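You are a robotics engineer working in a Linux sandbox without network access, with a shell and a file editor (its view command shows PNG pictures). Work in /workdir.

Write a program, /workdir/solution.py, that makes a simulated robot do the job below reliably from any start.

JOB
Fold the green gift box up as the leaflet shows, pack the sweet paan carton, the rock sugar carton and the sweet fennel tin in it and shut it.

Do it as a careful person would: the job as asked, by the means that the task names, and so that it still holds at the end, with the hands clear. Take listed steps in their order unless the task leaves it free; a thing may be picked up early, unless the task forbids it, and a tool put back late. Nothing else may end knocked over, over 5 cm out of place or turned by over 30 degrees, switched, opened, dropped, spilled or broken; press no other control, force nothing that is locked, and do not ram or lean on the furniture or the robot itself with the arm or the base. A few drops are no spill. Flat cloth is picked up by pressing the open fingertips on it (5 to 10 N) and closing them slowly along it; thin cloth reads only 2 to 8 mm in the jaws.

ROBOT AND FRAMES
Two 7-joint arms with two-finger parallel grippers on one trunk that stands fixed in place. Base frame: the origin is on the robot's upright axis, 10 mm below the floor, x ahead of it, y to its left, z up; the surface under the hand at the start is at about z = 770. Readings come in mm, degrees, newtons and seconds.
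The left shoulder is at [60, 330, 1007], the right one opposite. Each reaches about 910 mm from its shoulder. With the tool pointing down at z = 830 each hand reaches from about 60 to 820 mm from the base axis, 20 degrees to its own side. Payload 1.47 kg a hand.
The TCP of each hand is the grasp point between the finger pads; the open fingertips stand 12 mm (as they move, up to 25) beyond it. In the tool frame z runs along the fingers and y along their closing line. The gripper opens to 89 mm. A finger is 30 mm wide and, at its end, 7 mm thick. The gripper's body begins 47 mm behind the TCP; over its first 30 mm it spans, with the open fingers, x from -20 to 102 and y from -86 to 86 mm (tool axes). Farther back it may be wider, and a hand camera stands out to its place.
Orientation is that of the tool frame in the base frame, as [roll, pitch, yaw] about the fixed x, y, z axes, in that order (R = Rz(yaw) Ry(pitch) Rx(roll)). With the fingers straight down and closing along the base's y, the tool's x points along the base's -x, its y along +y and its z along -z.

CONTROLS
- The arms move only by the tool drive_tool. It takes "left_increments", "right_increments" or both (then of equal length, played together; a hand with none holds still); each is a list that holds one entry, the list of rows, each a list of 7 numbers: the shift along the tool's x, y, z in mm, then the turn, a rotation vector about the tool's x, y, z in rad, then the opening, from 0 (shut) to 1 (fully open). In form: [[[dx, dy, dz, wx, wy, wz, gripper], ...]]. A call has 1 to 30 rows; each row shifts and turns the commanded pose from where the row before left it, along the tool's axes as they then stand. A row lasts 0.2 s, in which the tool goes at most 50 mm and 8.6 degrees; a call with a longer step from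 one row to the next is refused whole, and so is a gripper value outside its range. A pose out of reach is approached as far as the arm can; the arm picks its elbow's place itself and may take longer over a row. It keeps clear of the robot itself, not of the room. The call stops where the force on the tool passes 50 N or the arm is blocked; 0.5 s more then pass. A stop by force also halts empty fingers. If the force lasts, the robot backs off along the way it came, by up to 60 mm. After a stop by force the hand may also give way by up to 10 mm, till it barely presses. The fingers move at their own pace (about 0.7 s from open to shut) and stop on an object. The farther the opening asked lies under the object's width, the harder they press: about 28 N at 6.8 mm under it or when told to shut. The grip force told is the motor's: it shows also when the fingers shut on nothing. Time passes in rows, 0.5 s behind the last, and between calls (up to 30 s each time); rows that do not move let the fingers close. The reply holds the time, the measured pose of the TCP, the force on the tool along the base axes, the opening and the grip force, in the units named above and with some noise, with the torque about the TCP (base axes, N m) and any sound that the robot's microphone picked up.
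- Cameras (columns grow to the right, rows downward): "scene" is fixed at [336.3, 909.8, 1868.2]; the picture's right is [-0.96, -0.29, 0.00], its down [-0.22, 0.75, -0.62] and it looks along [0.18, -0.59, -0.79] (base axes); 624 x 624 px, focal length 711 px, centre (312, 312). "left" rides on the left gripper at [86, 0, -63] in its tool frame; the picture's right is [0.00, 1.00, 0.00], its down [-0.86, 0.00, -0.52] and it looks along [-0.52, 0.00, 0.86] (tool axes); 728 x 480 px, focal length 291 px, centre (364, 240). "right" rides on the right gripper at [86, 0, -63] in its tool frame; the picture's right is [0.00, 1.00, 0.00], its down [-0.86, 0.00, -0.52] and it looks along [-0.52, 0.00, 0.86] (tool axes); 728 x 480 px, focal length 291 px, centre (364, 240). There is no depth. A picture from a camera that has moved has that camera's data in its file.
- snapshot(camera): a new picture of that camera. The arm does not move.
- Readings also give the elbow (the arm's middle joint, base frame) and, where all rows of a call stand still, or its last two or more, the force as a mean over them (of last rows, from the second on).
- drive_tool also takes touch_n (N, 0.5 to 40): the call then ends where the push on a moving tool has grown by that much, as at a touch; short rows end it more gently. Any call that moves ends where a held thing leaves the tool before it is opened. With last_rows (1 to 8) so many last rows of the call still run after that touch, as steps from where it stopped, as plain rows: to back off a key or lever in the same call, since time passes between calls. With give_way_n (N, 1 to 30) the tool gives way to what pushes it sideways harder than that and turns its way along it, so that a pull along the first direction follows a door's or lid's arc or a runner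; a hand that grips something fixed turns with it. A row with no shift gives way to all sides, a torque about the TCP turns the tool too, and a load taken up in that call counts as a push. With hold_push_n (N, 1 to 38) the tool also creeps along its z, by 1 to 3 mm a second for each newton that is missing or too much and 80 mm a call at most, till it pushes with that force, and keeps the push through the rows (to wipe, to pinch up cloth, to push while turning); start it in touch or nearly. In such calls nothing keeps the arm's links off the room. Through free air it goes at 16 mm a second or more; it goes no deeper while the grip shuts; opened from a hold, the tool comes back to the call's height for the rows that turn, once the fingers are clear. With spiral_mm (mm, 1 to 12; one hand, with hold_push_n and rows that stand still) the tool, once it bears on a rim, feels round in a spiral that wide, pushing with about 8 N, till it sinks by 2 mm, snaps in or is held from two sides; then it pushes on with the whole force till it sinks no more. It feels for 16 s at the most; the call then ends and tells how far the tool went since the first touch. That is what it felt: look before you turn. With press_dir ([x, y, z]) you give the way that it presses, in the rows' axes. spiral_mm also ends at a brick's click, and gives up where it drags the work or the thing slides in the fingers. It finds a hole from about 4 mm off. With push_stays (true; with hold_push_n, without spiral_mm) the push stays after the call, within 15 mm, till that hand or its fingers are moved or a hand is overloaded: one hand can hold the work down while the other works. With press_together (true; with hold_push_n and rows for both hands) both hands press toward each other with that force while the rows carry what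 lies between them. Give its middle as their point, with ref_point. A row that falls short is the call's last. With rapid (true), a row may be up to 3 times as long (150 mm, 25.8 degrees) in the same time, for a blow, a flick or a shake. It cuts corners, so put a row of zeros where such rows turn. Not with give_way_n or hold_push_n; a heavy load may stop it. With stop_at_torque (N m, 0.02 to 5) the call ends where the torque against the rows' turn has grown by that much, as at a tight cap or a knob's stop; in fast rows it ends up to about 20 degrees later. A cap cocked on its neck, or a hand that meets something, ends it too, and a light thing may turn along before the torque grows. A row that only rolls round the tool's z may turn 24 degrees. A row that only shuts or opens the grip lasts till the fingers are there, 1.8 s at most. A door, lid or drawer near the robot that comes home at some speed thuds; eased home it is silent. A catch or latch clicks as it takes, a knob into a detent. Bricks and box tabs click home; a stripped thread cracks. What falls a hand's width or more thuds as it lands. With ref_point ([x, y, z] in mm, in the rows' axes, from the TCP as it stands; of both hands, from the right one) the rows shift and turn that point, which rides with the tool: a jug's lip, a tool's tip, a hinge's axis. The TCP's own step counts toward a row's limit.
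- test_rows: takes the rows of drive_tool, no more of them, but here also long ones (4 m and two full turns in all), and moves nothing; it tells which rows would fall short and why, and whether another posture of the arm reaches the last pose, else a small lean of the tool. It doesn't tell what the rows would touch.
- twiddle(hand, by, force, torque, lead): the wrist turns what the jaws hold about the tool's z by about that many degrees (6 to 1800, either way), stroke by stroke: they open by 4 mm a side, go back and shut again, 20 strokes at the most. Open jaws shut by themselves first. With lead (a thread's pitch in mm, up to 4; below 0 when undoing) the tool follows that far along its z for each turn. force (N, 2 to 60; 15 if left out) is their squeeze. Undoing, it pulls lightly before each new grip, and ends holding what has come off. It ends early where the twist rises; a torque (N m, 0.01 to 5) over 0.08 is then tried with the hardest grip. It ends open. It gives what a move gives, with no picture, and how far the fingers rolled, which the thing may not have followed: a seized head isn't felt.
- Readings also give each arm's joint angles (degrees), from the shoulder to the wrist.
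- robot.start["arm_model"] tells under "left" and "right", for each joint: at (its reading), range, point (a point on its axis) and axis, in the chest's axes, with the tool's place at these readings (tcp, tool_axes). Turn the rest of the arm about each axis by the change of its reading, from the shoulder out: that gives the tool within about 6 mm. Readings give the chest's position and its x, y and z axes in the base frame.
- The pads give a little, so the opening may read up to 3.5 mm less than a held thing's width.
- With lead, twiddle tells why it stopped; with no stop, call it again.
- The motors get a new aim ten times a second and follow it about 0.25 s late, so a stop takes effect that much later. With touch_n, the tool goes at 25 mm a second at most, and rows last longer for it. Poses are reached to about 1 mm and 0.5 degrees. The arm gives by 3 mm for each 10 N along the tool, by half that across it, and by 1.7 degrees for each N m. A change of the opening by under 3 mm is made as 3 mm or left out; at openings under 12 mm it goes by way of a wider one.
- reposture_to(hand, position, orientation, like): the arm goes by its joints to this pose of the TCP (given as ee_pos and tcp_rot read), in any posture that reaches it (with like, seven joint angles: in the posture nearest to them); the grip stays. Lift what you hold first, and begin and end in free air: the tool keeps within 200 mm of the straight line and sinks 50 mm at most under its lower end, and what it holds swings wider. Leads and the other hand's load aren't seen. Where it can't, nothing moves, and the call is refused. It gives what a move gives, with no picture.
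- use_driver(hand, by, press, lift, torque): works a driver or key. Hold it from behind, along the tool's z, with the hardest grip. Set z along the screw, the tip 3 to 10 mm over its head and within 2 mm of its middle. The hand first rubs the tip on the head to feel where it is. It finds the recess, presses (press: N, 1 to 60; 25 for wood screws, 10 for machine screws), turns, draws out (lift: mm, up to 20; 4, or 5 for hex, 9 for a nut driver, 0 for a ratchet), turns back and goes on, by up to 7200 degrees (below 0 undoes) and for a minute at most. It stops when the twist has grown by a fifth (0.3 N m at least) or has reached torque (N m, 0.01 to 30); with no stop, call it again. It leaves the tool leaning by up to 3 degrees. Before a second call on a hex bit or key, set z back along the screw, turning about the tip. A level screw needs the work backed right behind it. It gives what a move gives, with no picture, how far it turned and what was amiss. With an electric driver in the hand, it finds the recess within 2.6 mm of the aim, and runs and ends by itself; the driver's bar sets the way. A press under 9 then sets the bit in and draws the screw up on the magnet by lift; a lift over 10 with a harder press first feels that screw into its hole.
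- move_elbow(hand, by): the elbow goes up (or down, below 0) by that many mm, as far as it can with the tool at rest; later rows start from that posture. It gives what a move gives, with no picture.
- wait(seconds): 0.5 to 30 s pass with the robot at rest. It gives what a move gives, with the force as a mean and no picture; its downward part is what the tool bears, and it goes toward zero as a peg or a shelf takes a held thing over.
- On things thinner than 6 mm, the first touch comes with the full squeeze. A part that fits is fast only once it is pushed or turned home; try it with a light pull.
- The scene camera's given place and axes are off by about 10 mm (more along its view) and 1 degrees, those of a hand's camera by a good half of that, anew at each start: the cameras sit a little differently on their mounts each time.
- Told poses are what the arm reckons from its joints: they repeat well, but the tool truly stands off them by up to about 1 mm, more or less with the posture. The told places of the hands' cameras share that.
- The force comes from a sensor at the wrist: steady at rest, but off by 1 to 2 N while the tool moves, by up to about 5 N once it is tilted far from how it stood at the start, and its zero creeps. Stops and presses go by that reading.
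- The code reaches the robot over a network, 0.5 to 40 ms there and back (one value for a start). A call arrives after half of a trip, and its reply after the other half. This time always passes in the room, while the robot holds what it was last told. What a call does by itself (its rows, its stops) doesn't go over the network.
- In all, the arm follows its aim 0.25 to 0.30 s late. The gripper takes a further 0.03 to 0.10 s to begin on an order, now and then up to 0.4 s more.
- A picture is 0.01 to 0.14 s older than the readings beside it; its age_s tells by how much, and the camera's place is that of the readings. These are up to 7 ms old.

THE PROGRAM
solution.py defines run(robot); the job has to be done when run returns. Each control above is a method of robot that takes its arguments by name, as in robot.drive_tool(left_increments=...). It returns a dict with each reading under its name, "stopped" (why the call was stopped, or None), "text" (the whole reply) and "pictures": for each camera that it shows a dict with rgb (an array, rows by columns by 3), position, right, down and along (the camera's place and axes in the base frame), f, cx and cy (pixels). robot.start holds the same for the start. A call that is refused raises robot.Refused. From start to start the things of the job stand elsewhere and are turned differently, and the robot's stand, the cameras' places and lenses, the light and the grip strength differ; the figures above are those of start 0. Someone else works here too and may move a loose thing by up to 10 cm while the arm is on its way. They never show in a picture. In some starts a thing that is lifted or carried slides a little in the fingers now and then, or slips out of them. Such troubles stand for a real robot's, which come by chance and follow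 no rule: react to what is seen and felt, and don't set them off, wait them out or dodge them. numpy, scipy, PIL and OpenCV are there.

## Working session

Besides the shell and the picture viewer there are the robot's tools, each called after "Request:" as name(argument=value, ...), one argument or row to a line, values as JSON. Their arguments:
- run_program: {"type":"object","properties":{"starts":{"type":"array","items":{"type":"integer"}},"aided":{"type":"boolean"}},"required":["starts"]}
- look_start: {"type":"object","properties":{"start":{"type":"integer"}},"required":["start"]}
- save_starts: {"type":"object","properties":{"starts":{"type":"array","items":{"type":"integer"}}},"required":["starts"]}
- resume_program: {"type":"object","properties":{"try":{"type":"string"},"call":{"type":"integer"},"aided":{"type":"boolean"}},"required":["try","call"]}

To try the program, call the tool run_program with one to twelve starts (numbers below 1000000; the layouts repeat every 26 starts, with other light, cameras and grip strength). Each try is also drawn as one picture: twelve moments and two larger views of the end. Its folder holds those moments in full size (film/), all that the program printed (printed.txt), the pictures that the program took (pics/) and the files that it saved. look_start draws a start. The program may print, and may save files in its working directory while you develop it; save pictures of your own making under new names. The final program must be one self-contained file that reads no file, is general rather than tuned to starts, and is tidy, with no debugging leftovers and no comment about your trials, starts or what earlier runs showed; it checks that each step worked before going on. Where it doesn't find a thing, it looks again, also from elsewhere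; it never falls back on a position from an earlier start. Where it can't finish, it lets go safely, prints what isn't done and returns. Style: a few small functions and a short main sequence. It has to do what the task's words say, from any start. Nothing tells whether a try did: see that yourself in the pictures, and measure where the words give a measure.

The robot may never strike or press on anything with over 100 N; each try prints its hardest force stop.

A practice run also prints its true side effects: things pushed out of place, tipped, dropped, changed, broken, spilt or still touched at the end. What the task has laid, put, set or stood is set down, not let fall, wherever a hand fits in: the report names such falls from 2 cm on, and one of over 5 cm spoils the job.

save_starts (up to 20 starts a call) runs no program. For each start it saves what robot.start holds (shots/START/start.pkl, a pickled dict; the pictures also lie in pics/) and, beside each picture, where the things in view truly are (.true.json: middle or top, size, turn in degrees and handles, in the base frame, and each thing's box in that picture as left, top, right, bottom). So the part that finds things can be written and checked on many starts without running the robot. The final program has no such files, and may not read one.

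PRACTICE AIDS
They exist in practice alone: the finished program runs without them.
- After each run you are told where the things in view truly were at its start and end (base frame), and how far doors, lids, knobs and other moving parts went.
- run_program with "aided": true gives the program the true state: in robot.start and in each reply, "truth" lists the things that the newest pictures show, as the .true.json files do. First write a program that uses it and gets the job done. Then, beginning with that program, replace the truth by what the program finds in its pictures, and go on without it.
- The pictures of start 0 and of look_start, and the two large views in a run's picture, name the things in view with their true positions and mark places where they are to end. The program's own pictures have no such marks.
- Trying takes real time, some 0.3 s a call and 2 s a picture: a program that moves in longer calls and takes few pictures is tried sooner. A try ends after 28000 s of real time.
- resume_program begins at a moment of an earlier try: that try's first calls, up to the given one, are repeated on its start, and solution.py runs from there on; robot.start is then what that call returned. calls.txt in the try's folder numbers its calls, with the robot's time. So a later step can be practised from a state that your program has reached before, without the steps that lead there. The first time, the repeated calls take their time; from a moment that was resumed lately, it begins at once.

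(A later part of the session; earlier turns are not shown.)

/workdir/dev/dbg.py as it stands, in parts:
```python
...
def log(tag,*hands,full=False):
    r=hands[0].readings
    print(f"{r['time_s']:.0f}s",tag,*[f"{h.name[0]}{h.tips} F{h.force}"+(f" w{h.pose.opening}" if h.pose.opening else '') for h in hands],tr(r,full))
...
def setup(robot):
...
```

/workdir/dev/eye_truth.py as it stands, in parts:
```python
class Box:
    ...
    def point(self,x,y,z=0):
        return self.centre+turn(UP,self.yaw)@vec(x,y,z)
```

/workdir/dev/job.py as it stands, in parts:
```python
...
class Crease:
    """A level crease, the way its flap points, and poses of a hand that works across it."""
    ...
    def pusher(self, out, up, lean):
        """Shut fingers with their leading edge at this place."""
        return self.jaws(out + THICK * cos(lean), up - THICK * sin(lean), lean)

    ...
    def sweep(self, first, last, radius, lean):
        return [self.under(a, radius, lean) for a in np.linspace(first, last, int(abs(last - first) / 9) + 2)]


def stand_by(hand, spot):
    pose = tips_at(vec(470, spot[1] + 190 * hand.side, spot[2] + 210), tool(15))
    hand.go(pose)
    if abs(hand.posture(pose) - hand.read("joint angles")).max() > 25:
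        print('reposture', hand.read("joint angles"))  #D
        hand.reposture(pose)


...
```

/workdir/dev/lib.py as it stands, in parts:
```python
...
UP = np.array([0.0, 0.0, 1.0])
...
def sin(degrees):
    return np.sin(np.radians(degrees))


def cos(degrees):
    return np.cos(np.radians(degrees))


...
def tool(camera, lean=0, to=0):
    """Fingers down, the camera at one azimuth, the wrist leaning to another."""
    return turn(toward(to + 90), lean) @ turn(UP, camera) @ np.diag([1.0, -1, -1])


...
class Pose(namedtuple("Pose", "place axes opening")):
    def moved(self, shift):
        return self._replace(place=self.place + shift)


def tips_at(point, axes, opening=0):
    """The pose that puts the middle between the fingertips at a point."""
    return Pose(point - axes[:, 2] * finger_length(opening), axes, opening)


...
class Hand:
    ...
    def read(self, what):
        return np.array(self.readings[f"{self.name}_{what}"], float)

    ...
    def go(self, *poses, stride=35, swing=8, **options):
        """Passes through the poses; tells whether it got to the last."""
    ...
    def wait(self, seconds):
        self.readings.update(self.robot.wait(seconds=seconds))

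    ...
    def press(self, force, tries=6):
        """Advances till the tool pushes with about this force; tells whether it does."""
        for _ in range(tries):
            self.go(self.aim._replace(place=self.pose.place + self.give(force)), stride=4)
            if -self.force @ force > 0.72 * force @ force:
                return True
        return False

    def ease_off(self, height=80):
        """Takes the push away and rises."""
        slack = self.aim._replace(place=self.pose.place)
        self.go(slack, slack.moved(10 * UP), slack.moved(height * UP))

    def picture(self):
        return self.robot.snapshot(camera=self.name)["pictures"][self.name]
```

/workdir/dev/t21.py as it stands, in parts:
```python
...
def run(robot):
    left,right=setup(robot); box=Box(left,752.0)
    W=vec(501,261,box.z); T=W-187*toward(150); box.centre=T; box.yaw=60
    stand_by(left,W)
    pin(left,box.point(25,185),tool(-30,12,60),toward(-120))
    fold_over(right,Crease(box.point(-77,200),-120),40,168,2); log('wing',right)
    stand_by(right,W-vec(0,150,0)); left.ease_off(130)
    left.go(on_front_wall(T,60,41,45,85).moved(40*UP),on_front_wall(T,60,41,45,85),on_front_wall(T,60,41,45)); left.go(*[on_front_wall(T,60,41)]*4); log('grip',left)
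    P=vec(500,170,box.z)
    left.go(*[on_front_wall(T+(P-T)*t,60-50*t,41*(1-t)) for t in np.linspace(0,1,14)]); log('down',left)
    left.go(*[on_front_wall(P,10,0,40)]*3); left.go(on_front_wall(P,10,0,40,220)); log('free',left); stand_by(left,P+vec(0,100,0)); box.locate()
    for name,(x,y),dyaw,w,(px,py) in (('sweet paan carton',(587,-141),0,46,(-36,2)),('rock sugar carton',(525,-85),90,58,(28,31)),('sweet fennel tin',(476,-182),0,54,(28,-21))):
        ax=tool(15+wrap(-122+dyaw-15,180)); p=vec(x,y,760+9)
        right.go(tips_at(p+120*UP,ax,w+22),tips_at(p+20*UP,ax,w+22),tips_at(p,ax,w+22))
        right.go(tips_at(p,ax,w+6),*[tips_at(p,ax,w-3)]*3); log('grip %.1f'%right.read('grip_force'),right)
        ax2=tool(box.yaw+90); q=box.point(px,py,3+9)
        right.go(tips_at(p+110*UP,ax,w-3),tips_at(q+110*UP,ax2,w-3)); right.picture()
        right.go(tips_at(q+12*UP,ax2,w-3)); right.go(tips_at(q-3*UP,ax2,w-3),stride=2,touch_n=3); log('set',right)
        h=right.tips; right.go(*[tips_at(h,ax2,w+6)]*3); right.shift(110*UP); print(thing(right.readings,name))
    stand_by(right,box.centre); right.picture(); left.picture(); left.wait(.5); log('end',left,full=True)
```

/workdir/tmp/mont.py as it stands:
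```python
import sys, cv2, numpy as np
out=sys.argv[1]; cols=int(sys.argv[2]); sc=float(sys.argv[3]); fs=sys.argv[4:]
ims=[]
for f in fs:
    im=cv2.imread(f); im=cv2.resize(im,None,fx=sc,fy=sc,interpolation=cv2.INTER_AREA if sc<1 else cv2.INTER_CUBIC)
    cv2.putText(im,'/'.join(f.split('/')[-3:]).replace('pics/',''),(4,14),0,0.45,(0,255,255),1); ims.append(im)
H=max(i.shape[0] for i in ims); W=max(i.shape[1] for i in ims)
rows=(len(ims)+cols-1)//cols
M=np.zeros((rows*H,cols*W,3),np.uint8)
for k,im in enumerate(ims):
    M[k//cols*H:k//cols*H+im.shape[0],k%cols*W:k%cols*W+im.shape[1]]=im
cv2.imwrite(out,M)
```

Request:
resume_program(
  try="039_start17",
  call=148,
  aided=true,
)

```text
start 17: the program ran to its end; ended at 402 s after 54 calls; force stops 0; side effects: none; picture: runs/040_start17/film.png
truly, at the start (base frame, mm): green gift box middle [563.0, 159.0, 754.0], turned 75.0 degrees; sweet paan carton middle [587.0, -141.0, 771.0], turned -122.0 degrees; green gift box inside top [561.0, 159.0, 755.0], turned 75.0 degrees; rock sugar carton middle [525.0, -85.0, 770.0], turned -122.0 degrees; sweet fennel tin middle [476.0, -182.0, 770.0], turned -122.0 degrees; sweets board middle [534.0, -150.0, 756.0], turned -122.0 degrees; green gift box back wall middle [469.0, 183.0, 754.0], turned to -0.0 degrees (shut 90.0, open 0.0); green gift box lid middle [381.0, 206.0, 754.0], turned to -0.0 degrees (shut 90.0, open 0.0); green gift box left side middle [536.0, 56.0, 754.0], turned to -0.0 degrees (shut 90.0, open 0.0); green gift box left back ear middle [443.0, 80.0, 754.0], turned to 0.0 degrees (shut 90.0, open 0.0); green gift box left lid wing middle [354.0, 114.0, 754.0], turned to 0.0 degrees (shut 90.0, open 0.0); green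 gift box right lid wing middle [403.0, 299.0, 754.0], turned to 0.0 degrees (shut 90.0, open 0.0); green gift box right back ear middle [497.0, 285.0, 754.0], turned to 0.0 degrees (shut 90.0, open 0.0); green gift box lid flap middle [298.0, 228.0, 754.0], turned to -0.0 degrees (shut 90.0, open 0.0); green gift box left front ear middle [630.0, 31.0, 754.0], turned to -0.0 degrees (shut 90.0, open 0.0); green gift box right side middle [589.0, 261.0, 754.0], turned to -0.0 degrees (shut 90.0, open 0.0)
truly, at the end (base frame, mm): green gift box middle [498.0, 170.0, 754.0], turned 10.0 degrees; sweet paan carton middle [458.0, 165.0, 766.0], turned -82.0 degrees; green gift box inside top [498.0, 172.0, 755.0], turned 10.0 degrees; rock sugar carton middle [521.0, 204.0, 765.0], turned 11.0 degrees; sweet fennel tin middle [529.0, 155.0, 765.0], turned -80.0 degrees; green gift box lid flap middle [463.0, 369.0, 884.0], turned to 86.7 degrees (shut 90.0, open 0.0); green gift box right lid wing middle [547.0, 334.0, 843.0], turned to 89.8 degrees (shut 90.0, open 0.0); green gift box lid middle [470.0, 329.0, 826.0], turned to -0.0 degrees (shut 90.0, open 0.0); green gift box left lid wing middle [397.0, 307.0, 843.0], turned to 93.3 degrees (shut 90.0, open 0.0); green gift box wall top middle [510.0, 103.0, 803.0], turned to 86.9 degrees (shut 90.0, open 0.0); green gift box left front ear middle [459.0, 94.0, 778.0], turned to 89.6 degrees (shut 90.0, open 0.0); green gift box front wall middle [511.0, 100.0, 778.0], turned to 89.4 degrees (shut 90.0, open 0.0); green gift box inner wall middle [510.0, 107.0, 779.0], turned to 92.3 degrees (shut 90.0, open 0.0); sweets board middle [534.0, -150.0, 756.0], turned -122.0 degrees; green gift box left side middle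 [418.0, 156.0, 778.0], turned to 89.5 degrees (shut 90.0, open 0.0); green gift box back wall middle [482.0, 260.0, 769.0], turned to 38.9 degrees (shut 90.0, open 0.0)
truly, parts that move: green gift box back wall turns from 90 (shut) to 0 (open) degrees: -0 at the start, -0 to 88 on the way, 38.9 at the end; green gift box lid turns from 90 (shut) to 0 (open) degrees: -0 at the start, -0.1 to 1.4 on the way, -0 at the end; green gift box left side turns from 90 (shut) to 0 (open) degrees: -0 at the start, -0 to 89.5 on the way, 89.5 at the end; green gift box left back ear turns from 90 (shut) to 0 (open) degrees: 0 at the start, 0 to 92 on the way, 90.7 at the end; green gift box left lid wing turns from 90 (shut) to 0 (open) degrees: 0 at the start, 0 to 166.7 on the way, 93.3 at the end; green gift box right lid wing turns from 90 (shut) to 0 (open) degrees: 0 at the start, 0 to 160.4 on the way, 89.8 at the end; green gift box right back ear turns from 90 (shut) to 0 (open) degrees: 0 at the start, 0 to 91 on the way, 89.6 at the end; green gift box lid flap turns from 90 (shut) to 0 (open) degrees: -0 at the start, -0 to 159.6 on the way, 86.7 at the end
reposture [-106.2   46.7  110.1  120.1  -43.6   82.4   33.8]
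312s pin l[513.6 281.1 754.8] F[ 2.3  5.7 23.2] Rside:90
318s edge r[428.4 159.5 752. ] F[-7.3 -9.9 10.4] 
321s pried r[433.1 167.3 773.8] F[-6.5 -9.2  2.2] Lwing:34
330s over r[465.  220.7 761.3] F[-1.  -1.4  2.8] Lwing:167
333s wing r[429.2 159.  828.9] F[-0.5  0.1 -1. ] Lwing:93
343s grip l[679.7 157.7 860.1] F[-0.4 -0.3  0.5] w9.6 Fwall:90 [646, 177, 800] y60 t41 in:92
346s down l[510.7 103.2 773.7] F[-0.2  0.1 -0.1] w9.6 Bwall:39 [498, 171, 754] y10 t0
350s free l[510.6 103.3 973.7] F[-0.3 -0.1 -0.6] w40.4 Fwall:89 [498, 170, 754] y10 t0 top:87
356s grip 6.6 r[ 588.  -140.6  768.9] F[-0.2  0.1 -1.3] w45.6 
363s set r[462.7 165.5 761.3] F[-0.3  0.   0.1] w45.6 
{'name': 'sweet paan carton', 'centre': [463.0, 166.0, 766.0], 'size': [90.0, 46.0, 21.0], 'yaw': -80.0, 'tilt': 0, 'foot_top_z': [755.0, 776.0]}
372s grip 5.6 r[526.1 -85.6 768.1] F[-0.2  0.2 -1. ] w57.6 
380s set r[521.4 205.2 768. ] F[ 0.1  0.3 -0.7] w57.6 LFear:90
{'name': 'rock sugar carton', 'centre': [521.0, 204.0, 765.0], 'size': [58.0, 42.0, 20.0], 'yaw': 11.0, 'tilt': 0, 'foot_top_z': [755.0, 775.0]}
388s grip 16.4 r[ 475.2 -182.5  768.7] F[-0.2  0.2 -1.2] w53.2 
395s set r[528.8 153.7 760.7] F[-0.2  0.3 -1. ] w53.2 
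{'name': 'sweet fennel tin', 'centre': [529.0, 155.0, 765.0], 'size': [54.0, 54.0, 20.0], 'yaw': -80.0, 'tilt': 0, 'foot_top_z': [755.0, 775.0]}
402s end l[469.2 460.5 962.3] F[-0.2 -0.3 -0.4] Bwall:39 Fwall:89 LFear:90 Lside:90 Lwing:93 Rwing:90 [498, 170, 754] y10 t0 flap:87 in:92 lid:0 top:87
```

```bash
cd /workdir; tail -2 runs/040_start17/calls.txt; python3 tmp/mont.py tmp/m.png 2 1 $(ls runs/040_start17/pics/*.png | tail -5 | grep -v xx | sed -n '1p;3p;4p;5p')
```

```text
201 400.6 s snapshot
202 401.6 s wait
```

View /workdir/tmp/m.png

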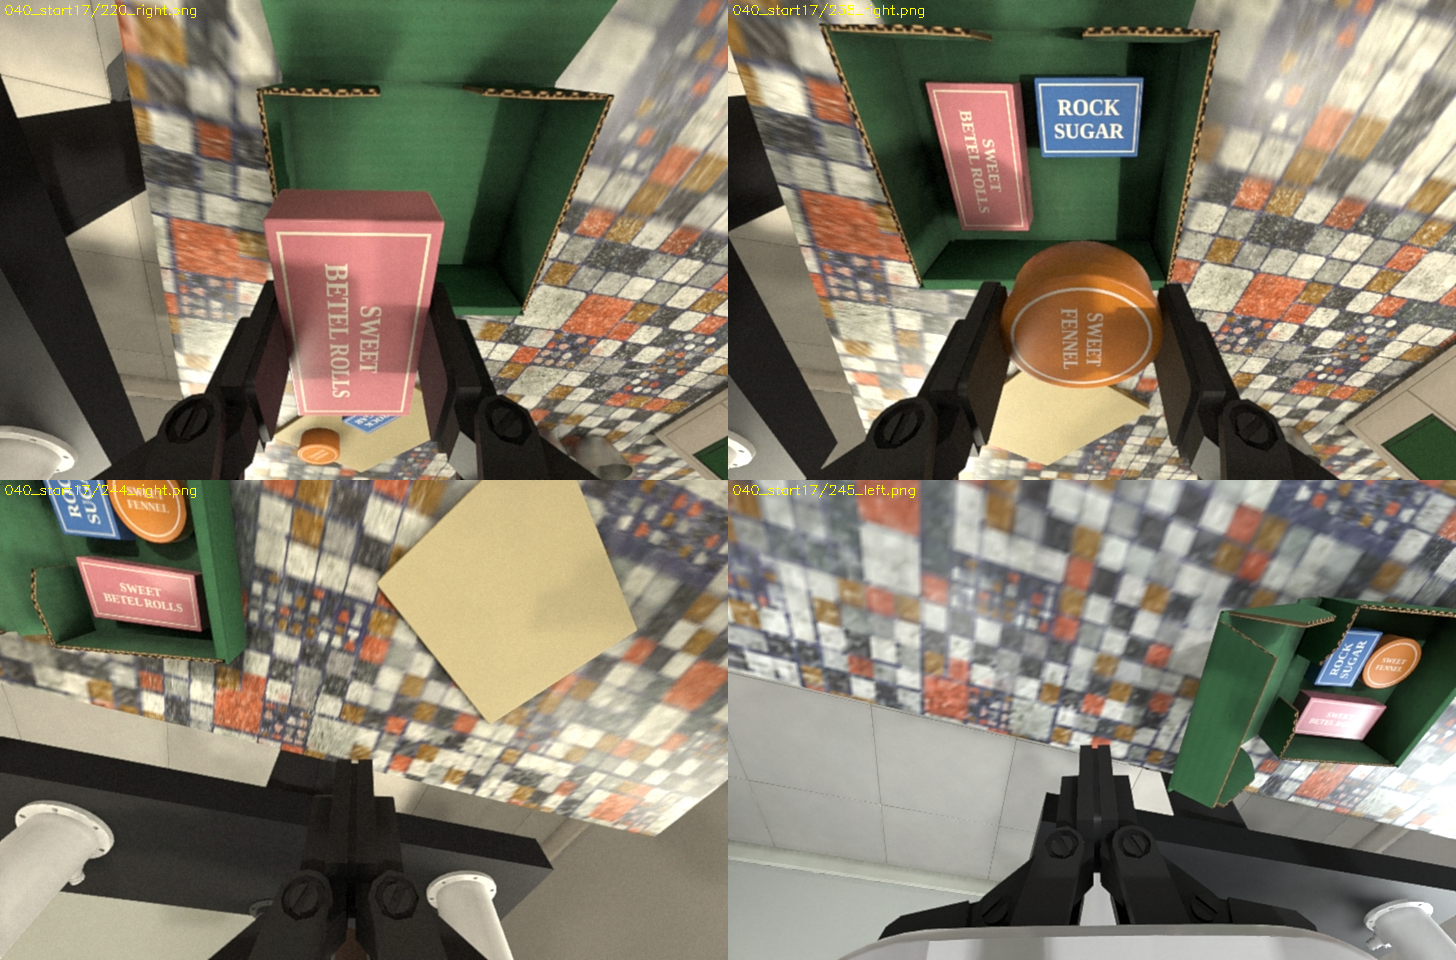

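```bash
cd /workdir && cat > dev/t22.py <<'EOF'
def run(robot):
    left,right=setup(robot); box=Box(left,752.0)
    f=Crease(box.point(0,-71.5),box.yaw-90); b=Crease(box.point(0,71.5),box.yaw+90)
    right.go(f.pusher(-9,100,32),f.pusher(-9,62,32)); right.go(f.pusher(-9,57,32),stride=3); right.press(-8*UP); log('hold',right)
    def lid(back,a,r,lean=35):
        e=back+a
        return b.pusher(49.1*cos(back)+r*cos(e)+1.5*sin(e),1.5+49.1*sin(back)+r*sin(e)-1.5*cos(e),lean)
    def corner(back): return lid(back,0,135).moved(15*lid(0,0,0).axes[:,2])
    left.go(corner(27).moved(90*UP),corner(27),corner(38),corner(46),corner(54),*[lid(a,0,120) for a in (62,70,78,86)],stride=20); log('up',left)
    for back,a in ((88,20),(88,40),(88,52),(86,62),(84,70),(82,77),(82,81),(83,84),(85,85)):
        left.go(lid(back,a,118),stride=8); log(f'{back} {a}',left,right)
        if a in (62,81): right.picture()
    right.ease_off(); right.picture()
    left.go(lid(90,84,120),stride=5); log('84',left)
    for F in (4,8,15):
        left.press(-F*UP); log(F,left)
    left.ease_off(); log('off',left); left.wait(5); right.picture(); log('end',left,full=True)
EOF
./mk t22
```

```text
(no output)
```

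Request:
resume_program(
  try="040_start17",
  call=202,
  aided=true,
)

```text
start 17: the program ran to its end; ended at 451 s after 41 calls; force stops 0; side effects: giftbox flap is still touched; picture: runs/041_start17/film.png
truly, at the start (base frame, mm): green gift box middle [563.0, 159.0, 754.0], turned 75.0 degrees; sweet paan carton middle [587.0, -141.0, 771.0], turned -122.0 degrees; green gift box inside top [561.0, 159.0, 755.0], turned 75.0 degrees; rock sugar carton middle [525.0, -85.0, 770.0], turned -122.0 degrees; sweet fennel tin middle [476.0, -182.0, 770.0], turned -122.0 degrees; sweets board middle [534.0, -150.0, 756.0], turned -122.0 degrees; green gift box back wall middle [469.0, 183.0, 754.0], turned to -0.0 degrees (shut 90.0, open 0.0); green gift box lid middle [381.0, 206.0, 754.0], turned to -0.0 degrees (shut 90.0, open 0.0); green gift box left side middle [536.0, 56.0, 754.0], turned to -0.0 degrees (shut 90.0, open 0.0); green gift box left back ear middle [443.0, 80.0, 754.0], turned to 0.0 degrees (shut 90.0, open 0.0); green gift box left lid wing middle [354.0, 114.0, 754.0], turned to 0.0 degrees (shut 90.0, open 0.0); green gift box right lid wing middle [403.0, 299.0, 754.0], turned to 0.0 degrees (shut 90.0, open 0.0); green gift box right back ear middle [497.0, 285.0, 754.0], turned to 0.0 degrees (shut 90.0, open 0.0); green gift box lid flap middle [298.0, 228.0, 754.0], turned to -0.0 degrees (shut 90.0, open 0.0); green gift box left front ear middle [630.0, 31.0, 754.0], turned to -0.0 degrees (shut 90.0, open 0.0); green gift box right side middle [589.0, 261.0, 754.0], turned to -0.0 degrees (shut 90.0, open 0.0)
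truly, at the end (base frame, mm): green gift box middle [498.0, 164.0, 754.0], turned 9.0 degrees; sweet paan carton middle [459.0, 159.0, 766.0], turned -84.0 degrees; green gift box inside top [498.0, 165.0, 755.0], turned 9.0 degrees; rock sugar carton middle [522.0, 198.0, 765.0], turned 9.0 degrees; sweet fennel tin middle [529.0, 148.0, 765.0], turned -81.0 degrees; green gift box lid flap middle [508.0, 102.0, 866.0], turned to -0.6 degrees (shut 90.0, open 0.0); green gift box lid middle [496.0, 179.0, 830.0], turned to 70.8 degrees (shut 90.0, open 0.0); green gift box wall top middle [509.0, 96.0, 803.0], turned to 86.8 degrees (shut 90.0, open 0.0); green gift box front wall middle [510.0, 93.0, 778.0], turned to 89.4 degrees (shut 90.0, open 0.0); green gift box inner wall middle [508.0, 100.0, 779.0], turned to 92.4 degrees (shut 90.0, open 0.0); green gift box left lid wing middle [422.0, 157.0, 815.0], turned to 92.8 degrees (shut 90.0, open 0.0); green gift box right lid wing middle [574.0, 181.0, 815.0], turned to 89.3 degrees (shut 90.0, open 0.0); green gift box right front ear middle [561.0, 105.0, 778.0], turned to 89.6 degrees (shut 90.0, open 0.0); green gift box left side middle [418.0, 151.0, 778.0], turned to 89.5 degrees (shut 90.0, open 0.0); green gift box right side middle [579.0, 177.0, 778.0], turned to 89.5 degrees (shut 90.0, open 0.0); green gift box back wall middle [486.0, 237.0, 778.0], turned to 84.6 degrees (shut 90.0, open 0.0)
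truly, parts that move: green gift box back wall turns from 90 (shut) to 0 (open) degrees: -0 at the start, -0 to 90.6 on the way, 84.6 at the end; green gift box lid turns from 90 (shut) to 0 (open) degrees: -0 at the start, -0.1 to 93 on the way, 70.8 at the end; green gift box left side turns from 90 (shut) to 0 (open) degrees: -0 at the start, -0 to 89.5 on the way, 89.5 at the end; green gift box left back ear turns from 90 (shut) to 0 (open) degrees: 0 at the start, 0 to 90.7 on the way, 89.2 at the end; green gift box left lid wing turns from 90 (shut) to 0 (open) degrees: 0 at the start, 0 to 166.6 on the way, 92.8 at the end; green gift box right lid wing turns from 90 (shut) to 0 (open) degrees: 0 at the start, 0 to 89.9 on the way, 89.3 at the end; green gift box right back ear turns from 90 (shut) to 0 (open) degrees: 0 at the start, 0 to 90.3 on the way, 89.4 at the end; green gift box lid flap turns from 90 (shut) to 0 (open) degrees: -0 at the start, -36.6 to 88 on the way, -0.6 at the end
410s hold r[508.8  98.7 803.2] F[0.8 1.2 6.4] 
416s up l[482.3 258.2 919.4] F[-0.6  0.2 -0.4] Bwall:83 lid:6
418s 88 20 l[490.2 212.4 913. ] F[-1.   0.9 -0.9] r[508.7  97.7 802. ] F[-0.3 -1.   5.6] Bwall:90 Fwall:90 lid:16
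420s 88 40 l[496.9 177.  894.6] F[-0.5  1.3 -0.5] r[508.7  97.7 801.9] F[-0.4 -1.1  5.7] Fwall:89 lid:36
421s 88 52 l[499.5 158.9 878.4] F[-0.8  0.8 -0.4] r[508.7  97.7 801.9] F[-0.4 -1.   5.6] lid:48
422s 86 62 l[501.1 151.  864.9] F[-0.7 -0.4  0.6] r[508.7  97.7 801.9] F[-0.6 -1.   5.8] lid:56
423s 84 70 l[501.8 146.8 853.9] F[-0.2  0.   0.6] r[508.7  97.7 801.9] F[-0.5 -1.1  5.6] RFear:90 in:92 lid:62
424s 82 77 l[502.2 145.  847.9] F[-5.8  2.2  7.6] r[508.7  97.5 801.8] F[ 0. -1.  5.] flap:86 lid:65
425s 82 81 l[503.3 142.7 837.8] F[-1.7  2.4  2.5] r[507.1  96.4 796.5] F[ 0.2 -1.5 -2.6] Fwall:90 [498, 173, 754] y10 t0 flap:88 lid:72
426s 83 84 l[504.9 141.9 836.8] F[-6.3  6.4 15.4] r[508.4  95.8 797.1] F[ 1.1 -3.  -2.5] Bwall:91 Fwall:89 [499, 173, 754] y10 t0 flap:86
427s 85 85 l[506.7 140.6 836.5] F[-10.    9.9  25.8] r[509.7  94.7 797.5] F[ 2.5 -3.9 -2.1] [501, 172, 754] y9 t0
430s 84 l[506.2 128.4 816.5] F[0.2 1.1 1.6] Bwall:90 Lwing:93 [501, 163, 754] y9 t0 flap:48 lid:84
435s 4 l[505.7 128.3 816.3] F[0.9 0.2 1.8] 
439s 8 l[503.5 129.3 813.2] F[ 2.1 -0.8  4.3] [499, 163, 754] y9 t0 flap:36 lid:86
444s 15 l[502.6 131.3 804.9] F[ 2.8 -2.5  9.2] Bwall:87 LBear:89 RBear:89 Rwing:89 flap:-37 lid:93
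445s off l[502.  131.3 886.5] F[-0.6 -0.3 -0.8] Bwall:85 [498, 164, 754] y9 t0 flap:-1 lid:71
451s end l[502.  131.3 886.1] F[-0.6 -0.4 -0.7] Bwall:85 Fwall:89 LBear:89 Lside:90 Lwing:93 RBear:89 RFear:90 Rside:90 Rwing:89 [498, 164, 754] y9 t0 flap:-1 lid:71 top:87
```

```bash
cd /workdir && python3 tmp/mont.py tmp/m.png 2 1 $(ls runs/041_start17/pics/*.png | head -3) $(ls runs/041_start17/film/05*)
```

```text
(no output)
```

View /workdir/tmp/m.png

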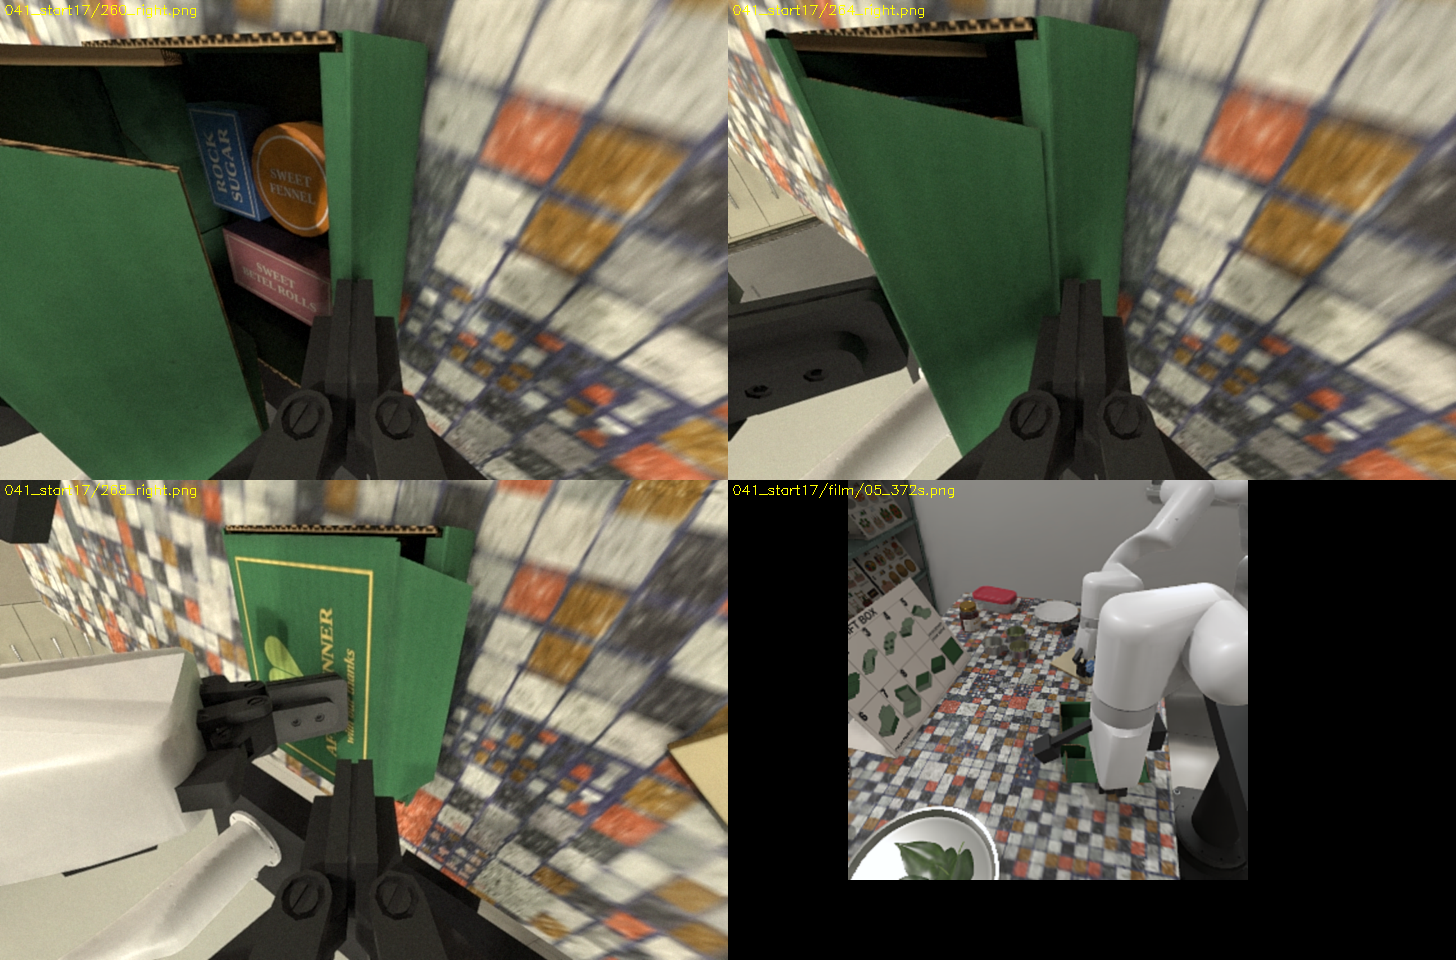

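```bash
cd /workdir && cat > dev/t22.py <<'EOF'
def run(robot):
    left,right=setup(robot); box=Box(left,752.0)
    b=Crease(box.point(0,71.5),box.yaw+90)
    ax=tool(box.yaw-90,25,box.yaw-90); at=lambda y,z: tips_at(box.point(0,y,z),ax)
    right.go(at(-73,110),at(-73,58)); right.go(at(-73,53),stride=3); right.press(-7*UP); log('hold',right)
    def lid(back,a,r=118,lean=35):
        e=back+a
        return b.pusher(49.1*cos(back)+r*cos(e)+1.5*sin(e),1.5+49.1*sin(back)+r*sin(e)-1.5*cos(e),lean)
    def corner(back): return lid(back,0,135).moved(15*lid(0,0,0).axes[:,2])
    left.go(corner(27).moved(90*UP),corner(27),corner(38),corner(46),corner(54),*[lid(a,0) for a in (62,70,78,86)],*[lid(90,a) for a in range(4,53,8)],stride=20); log('up',left,right)
    right.go(at(-73,57),at(-92,62)); left.go(lid(90,62),lid(90,71),stride=8); log(71,left,right)
    right.go(at(-70,62),stride=6); log('tuck',left,right); right.picture()
    left.go(lid(90,78),stride=4); log(78,left,right)
    right.go(at(-95,62),at(-120,130)); log('away',left,right)
    for a in (84,88,90):
        left.go(lid(90,a),stride=4); log(a,left)
    for F in (4,8,15):
        left.press(-F*UP); log(F,left)
    left.ease_off(); log('off',left); left.wait(10); right.picture(); left.picture(); log('end',left,full=True)
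EOF
./mk t22
```

```text
(no output)
```

Request:
resume_program(
  try="040_start17",
  call=202,
  aided=true,
)

```text
start 17: the program ran to its end; ended at 449 s after 29 calls; force stops 0; side effects: giftbox lid is still touched; picture: runs/042_start17/film.png
truly, at the start (base frame, mm): green gift box middle [563.0, 159.0, 754.0], turned 75.0 degrees; sweet paan carton middle [587.0, -141.0, 771.0], turned -122.0 degrees; green gift box inside top [561.0, 159.0, 755.0], turned 75.0 degrees; rock sugar carton middle [525.0, -85.0, 770.0], turned -122.0 degrees; sweet fennel tin middle [476.0, -182.0, 770.0], turned -122.0 degrees; sweets board middle [534.0, -150.0, 756.0], turned -122.0 degrees; green gift box back wall middle [469.0, 183.0, 754.0], turned to -0.0 degrees (shut 90.0, open 0.0); green gift box lid middle [381.0, 206.0, 754.0], turned to -0.0 degrees (shut 90.0, open 0.0); green gift box left side middle [536.0, 56.0, 754.0], turned to -0.0 degrees (shut 90.0, open 0.0); green gift box left back ear middle [443.0, 80.0, 754.0], turned to 0.0 degrees (shut 90.0, open 0.0); green gift box left lid wing middle [354.0, 114.0, 754.0], turned to 0.0 degrees (shut 90.0, open 0.0); green gift box right lid wing middle [403.0, 299.0, 754.0], turned to 0.0 degrees (shut 90.0, open 0.0); green gift box right back ear middle [497.0, 285.0, 754.0], turned to 0.0 degrees (shut 90.0, open 0.0); green gift box lid flap middle [298.0, 228.0, 754.0], turned to -0.0 degrees (shut 90.0, open 0.0); green gift box left front ear middle [630.0, 31.0, 754.0], turned to -0.0 degrees (shut 90.0, open 0.0); green gift box right side middle [589.0, 261.0, 754.0], turned to -0.0 degrees (shut 90.0, open 0.0)
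truly, at the end (base frame, mm): green gift box middle [498.0, 171.0, 754.0], turned 10.0 degrees; sweet paan carton middle [458.0, 165.0, 766.0], turned -83.0 degrees; rock sugar carton middle [521.0, 204.0, 765.0], turned 10.0 degrees; sweet fennel tin middle [528.0, 155.0, 765.0], turned -80.0 degrees; green gift box lid flap middle [505.0, 129.0, 865.0], turned to 87.1 degrees (shut 90.0, open 0.0); green gift box lid middle [494.0, 194.0, 841.0], turned to 61.8 degrees (shut 90.0, open 0.0); green gift box wall top middle [510.0, 103.0, 803.0], turned to 86.9 degrees (shut 90.0, open 0.0); green gift box left lid wing middle [421.0, 168.0, 828.0], turned to 93.3 degrees (shut 90.0, open 0.0); green gift box right lid wing middle [572.0, 195.0, 828.0], turned to 89.7 degrees (shut 90.0, open 0.0); green gift box inner wall middle [509.0, 107.0, 779.0], turned to 92.2 degrees (shut 90.0, open 0.0); green gift box front wall middle [510.0, 100.0, 778.0], turned to 89.4 degrees (shut 90.0, open 0.0); green gift box right front ear middle [561.0, 112.0, 778.0], turned to 89.6 degrees (shut 90.0, open 0.0); green gift box left side middle [417.0, 156.0, 778.0], turned to 89.5 degrees (shut 90.0, open 0.0); green gift box right side middle [578.0, 185.0, 778.0], turned to 89.5 degrees (shut 90.0, open 0.0); green gift box back wall middle [485.0, 244.0, 778.0], turned to 82.2 degrees (shut 90.0, open 0.0); green gift box left back ear middle [433.0, 229.0, 778.0], turned to 89.0 degrees (shut 90.0, open 0.0)
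truly, parts that move: green gift box back wall turns from 90 (shut) to 0 (open) degrees: -0 at the start, -0 to 90.5 on the way, 82.2 at the end; green gift box lid turns from 90 (shut) to 0 (open) degrees: -0 at the start, -0.1 to 93.1 on the way, 61.8 at the end; green gift box left side turns from 90 (shut) to 0 (open) degrees: -0 at the start, -0 to 89.5 on the way, 89.5 at the end; green gift box left back ear turns from 90 (shut) to 0 (open) degrees: 0 at the start, 0 to 90.7 on the way, 89 at the end; green gift box left lid wing turns from 90 (shut) to 0 (open) degrees: 0 at the start, 0 to 93.5 on the way, 93.3 at the end; green gift box right lid wing turns from 90 (shut) to 0 (open) degrees: 0 at the start, 0 to 89.8 on the way, 89.7 at the end; green gift box right back ear turns from 90 (shut) to 0 (open) degrees: 0 at the start, 0 to 89.6 on the way, 89.6 at the end; green gift box lid flap turns from 90 (shut) to 0 (open) degrees: -0 at the start, -0 to 107.9 on the way, 87.1 at the end
411s hold r[510.1  94.8 801.3] F[-0.2  1.1  5.9] LBear:91 RBear:90 Rside:90
418s up l[500.8 154.4 874. ] F[-1.1  0.6 -0.1] r[510.2  94.1 800.7] F[-0.3  0.2  6. ] Bwall:90 lid:51
421s 71 l[504.1 135.7 839.8] F[-0.8  0.4  0. ] r[513.6  78.  812.9] F[-0.4  0.3 -1.2] lid:72
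423s tuck l[504.2 136.  840.3] F[-0.7  0.6  0.7] r[510.3  99.3 813.5] F[ 0.6 -1.1 -1.3] flap:104 lid:71
424s 78 l[504.7 132.6 827.1] F[-2.1  1.8  2.5] r[510.5  97.7 812.3] F[ 0.4 -2.3 -1.1] flap:108 lid:78
426s away l[504.8 131.9 825.5] F[-0.9 -0.1  0. ] r[518.9  50.4 882.6] F[-0.2  0.4 -1.3] flap:97 lid:79
427s 84 l[505.1 129.3 814.1] F[-0.5  0.1 -0.3] flap:94 lid:86
428s 88 l[505.4 129.4 805.2] F[-0.8 -0.4  0. ] flap:90 lid:90
429s 90 l[505.6 129.4 801.5] F[-0.9 -0.1  0.3] flap:88 lid:92
434s 4 l[505.2 129.9 800.9] F[-0.1 -0.9  2.7] flap:87 lid:93
436s 8 l[505.1 130.  800.2] F[-0.4 -1.   7.2] 
437s 15 l[505.1 130.1 800.1] F[-1.8 -1.4 14.5] 
438s off l[504.8 131.  880.4] F[-0.6  0.  -0.4] Bwall:82 Lwing:93 [498, 171, 754] y10 t0 lid:62
449s end l[504.5 130.5 880.1] F[-0.7 -0.1 -0.4] Bwall:82 Fwall:89 LFear:90 Lside:90 Lwing:93 Rside:90 Rwing:90 [498, 171, 754] y10 t0 flap:87 in:92 lid:62 top:87
```

```bash
cd /workdir && cp dev/t22.py dev/t22_ok.py
python3 - <<'EOF'
s=open('dev/t21.py').read()
s=s.replace("    stand_by(left,W)\n","""    c=Crease(box.point(0,253.7),150)
    left.go(c.pusher(34,6,25),*c.sweep(15,95,30,28),stride=7); log('flap',left); left.go(*c.sweep(95,40,30,28),c.pusher(45,80,20)); log('rest',left)
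    stand_by(left,W); right.ease_off(); stand_by(right,W)
""",1).replace("right.picture()\n        right.go","pass\n        right.go").replace("tips_at(q-3*UP","tips_at(q-0*UP")
open('dev/t21.py','w').write(s)
EOF
./mk t21
```

```text
(no output)
```

Request:
resume_program(
  try="039_start17",
  call=142,
  aided=true,
)

```text
start 17: the program ran to its end; ended at 407 s after 58 calls; force stops 0; side effects: none; picture: runs/043_start17/film.png
truly, at the start (base frame, mm): green gift box middle [563.0, 159.0, 754.0], turned 75.0 degrees; sweet paan carton middle [587.0, -141.0, 771.0], turned -122.0 degrees; green gift box inside top [561.0, 159.0, 755.0], turned 75.0 degrees; rock sugar carton middle [525.0, -85.0, 770.0], turned -122.0 degrees; sweet fennel tin middle [476.0, -182.0, 770.0], turned -122.0 degrees; sweets board middle [534.0, -150.0, 756.0], turned -122.0 degrees; green gift box back wall middle [469.0, 183.0, 754.0], turned to -0.0 degrees (shut 90.0, open 0.0); green gift box lid middle [381.0, 206.0, 754.0], turned to -0.0 degrees (shut 90.0, open 0.0); green gift box left side middle [536.0, 56.0, 754.0], turned to -0.0 degrees (shut 90.0, open 0.0); green gift box left back ear middle [443.0, 80.0, 754.0], turned to 0.0 degrees (shut 90.0, open 0.0); green gift box left lid wing middle [354.0, 114.0, 754.0], turned to 0.0 degrees (shut 90.0, open 0.0); green gift box right lid wing middle [403.0, 299.0, 754.0], turned to 0.0 degrees (shut 90.0, open 0.0); green gift box right back ear middle [497.0, 285.0, 754.0], turned to 0.0 degrees (shut 90.0, open 0.0); green gift box lid flap middle [298.0, 228.0, 754.0], turned to -0.0 degrees (shut 90.0, open 0.0); green gift box left front ear middle [630.0, 31.0, 754.0],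 turned to -0.0 degrees (shut 90.0, open 0.0); green gift box right side middle [589.0, 261.0, 754.0], turned to -0.0 degrees (shut 90.0, open 0.0)
truly, at the end (base frame, mm): green gift box middle [498.0, 170.0, 754.0], turned 10.0 degrees; sweet paan carton middle [458.0, 166.0, 766.0], turned -83.0 degrees; green gift box inside top [498.0, 172.0, 755.0], turned 10.0 degrees; rock sugar carton middle [521.0, 207.0, 765.0], turned 11.0 degrees; sweet fennel tin middle [528.0, 156.0, 765.0], turned -80.0 degrees; green gift box lid flap middle [461.0, 383.0, 887.0], turned to 45.1 degrees (shut 90.0, open 0.0); green gift box right lid wing middle [548.0, 334.0, 842.0], turned to 89.8 degrees (shut 90.0, open 0.0); green gift box lid middle [470.0, 330.0, 826.0], turned to -0.2 degrees (shut 90.0, open 0.0); green gift box left lid wing middle [396.0, 308.0, 842.0], turned to 91.3 degrees (shut 90.0, open 0.0); green gift box wall top middle [510.0, 103.0, 803.0], turned to 86.9 degrees (shut 90.0, open 0.0); green gift box left front ear middle [458.0, 94.0, 778.0], turned to 89.6 degrees (shut 90.0, open 0.0); green gift box front wall middle [510.0, 100.0, 778.0], turned to 89.4 degrees (shut 90.0, open 0.0); green gift box inner wall middle [509.0, 107.0, 779.0], turned to 92.3 degrees (shut 90.0, open 0.0); sweets board middle [534.0, -150.0, 756.0], turned -122.0 degrees; green gift box left side middle [417.0, 157.0, 778.0], turned to 89.5 degrees (shut 90.0, open 0.0); green gift box back wall middle [482.0, 260.0, 769.0], turned to 38.7 degrees (shut 90.0, open 0.0)
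truly, parts that move: green gift box back wall turns from 90 (shut) to 0 (open) degrees: -0 at the start, -0 to 88 on the way, 38.7 at the end; green gift box lid turns from 90 (shut) to 0 (open) degrees: -0 at the start, -0.2 to 1.4 on the way, -0.2 at the end; green gift box left side turns from 90 (shut) to 0 (open) degrees: -0 at the start, -0 to 89.5 on the way, 89.5 at the end; green gift box left back ear turns from 90 (shut) to 0 (open) degrees: 0 at the start, 0 to 92 on the way, 90.7 at the end; green gift box left lid wing turns from 90 (shut) to 0 (open) degrees: 0 at the start, 0 to 163.1 on the way, 91.3 at the end; green gift box right lid wing turns from 90 (shut) to 0 (open) degrees: 0 at the start, 0 to 160.4 on the way, 89.8 at the end; green gift box right back ear turns from 90 (shut) to 0 (open) degrees: 0 at the start, 0 to 91 on the way, 89.6 at the end; green gift box lid flap turns from 90 (shut) to 0 (open) degrees: -0 at the start, -0 to 91.4 on the way, 45.1 at the end
290s flap l[439.9 296.3 783. ] F[-3.3  0.7  8.5] [648, 175, 800] y59 t41 flap:91
292s rest l[399.5 320.  830.4] F[-0.6 -0.4  0. ] flap:45
reposture [-105.    46.8  109.3  119.1  -43.7   83.2   33.7]
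306s pin l[516.6 281.8 754.7] F[-0.9  3.9 25.5] RFear:90
317s edge r[427.7 161.2 752.4] F[ -7.8 -12.7  10.5] 
320s pried r[432.3 169.9 776.2] F[-5.2 -8.6  2.1] Lwing:38
329s over r[463.8 222.7 762.6] F[-0.6 -1.3  2.7] Lwing:163
331s wing r[428.4 162.  830.9] F[-0.4  0.  -1.2] Lwing:91
342s grip l[681.6 156.8 858.4] F[-0.2 -0.7  0.8] w9.6 Fwall:90 [646, 175, 800] y59 t41 in:92
346s down l[512.2 103.8 772.5] F[-1.2  0.1  2.8] w9.6 Bwall:39 [498, 171, 754] y10 t0
349s free l[511.7 102.4 972.4] F[-0.4 -0.1 -0.2] w40.4 Fwall:89 top:87
357s grip 6.4 r[ 588.8 -140.   770. ] F[-0.2  0.3 -1. ] w45.6 
364s set r[462.2 167.4 765.3] F[-0.2  0.2 -1. ] w45.6 
{'name': 'sweet paan carton', 'centre': [463.0, 166.0, 766.0], 'size': [90.0, 46.0, 21.0], 'yaw': -80.0, 'tilt': 0, 'foot_top_z': [755.0, 776.0]}
374s grip 5.6 r[525.8 -84.2 769.2] F[-0.3  0.1 -1.2] w57.6 
383s set r[520.9 207.7 768.1] F[ 0.1  0.3 -0.4] w57.6 [498, 170, 754] y10 t0
None
391s grip 17.3 r[ 474.  -182.4  767.6] F[-0.2  0.1 -1. ] w53.2 
400s set r[528.6 155.1 762.8] F[-0.1  0.2 -1.1] w53.2 
{'name': 'sweet fennel tin', 'centre': [528.0, 156.0, 765.0], 'size': [54.0, 54.0, 20.0], 'yaw': -80.0, 'tilt': 0, 'foot_top_z': [755.0, 775.0]}
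406s end l[471.3 459.3 962.4] F[-0.3 -0.2 -0.5] Bwall:39 Fwall:89 LFear:90 Lside:90 Lwing:91 Rwing:90 [498, 170, 754] y10 t0 flap:45 in:92 lid:0 top:87
```

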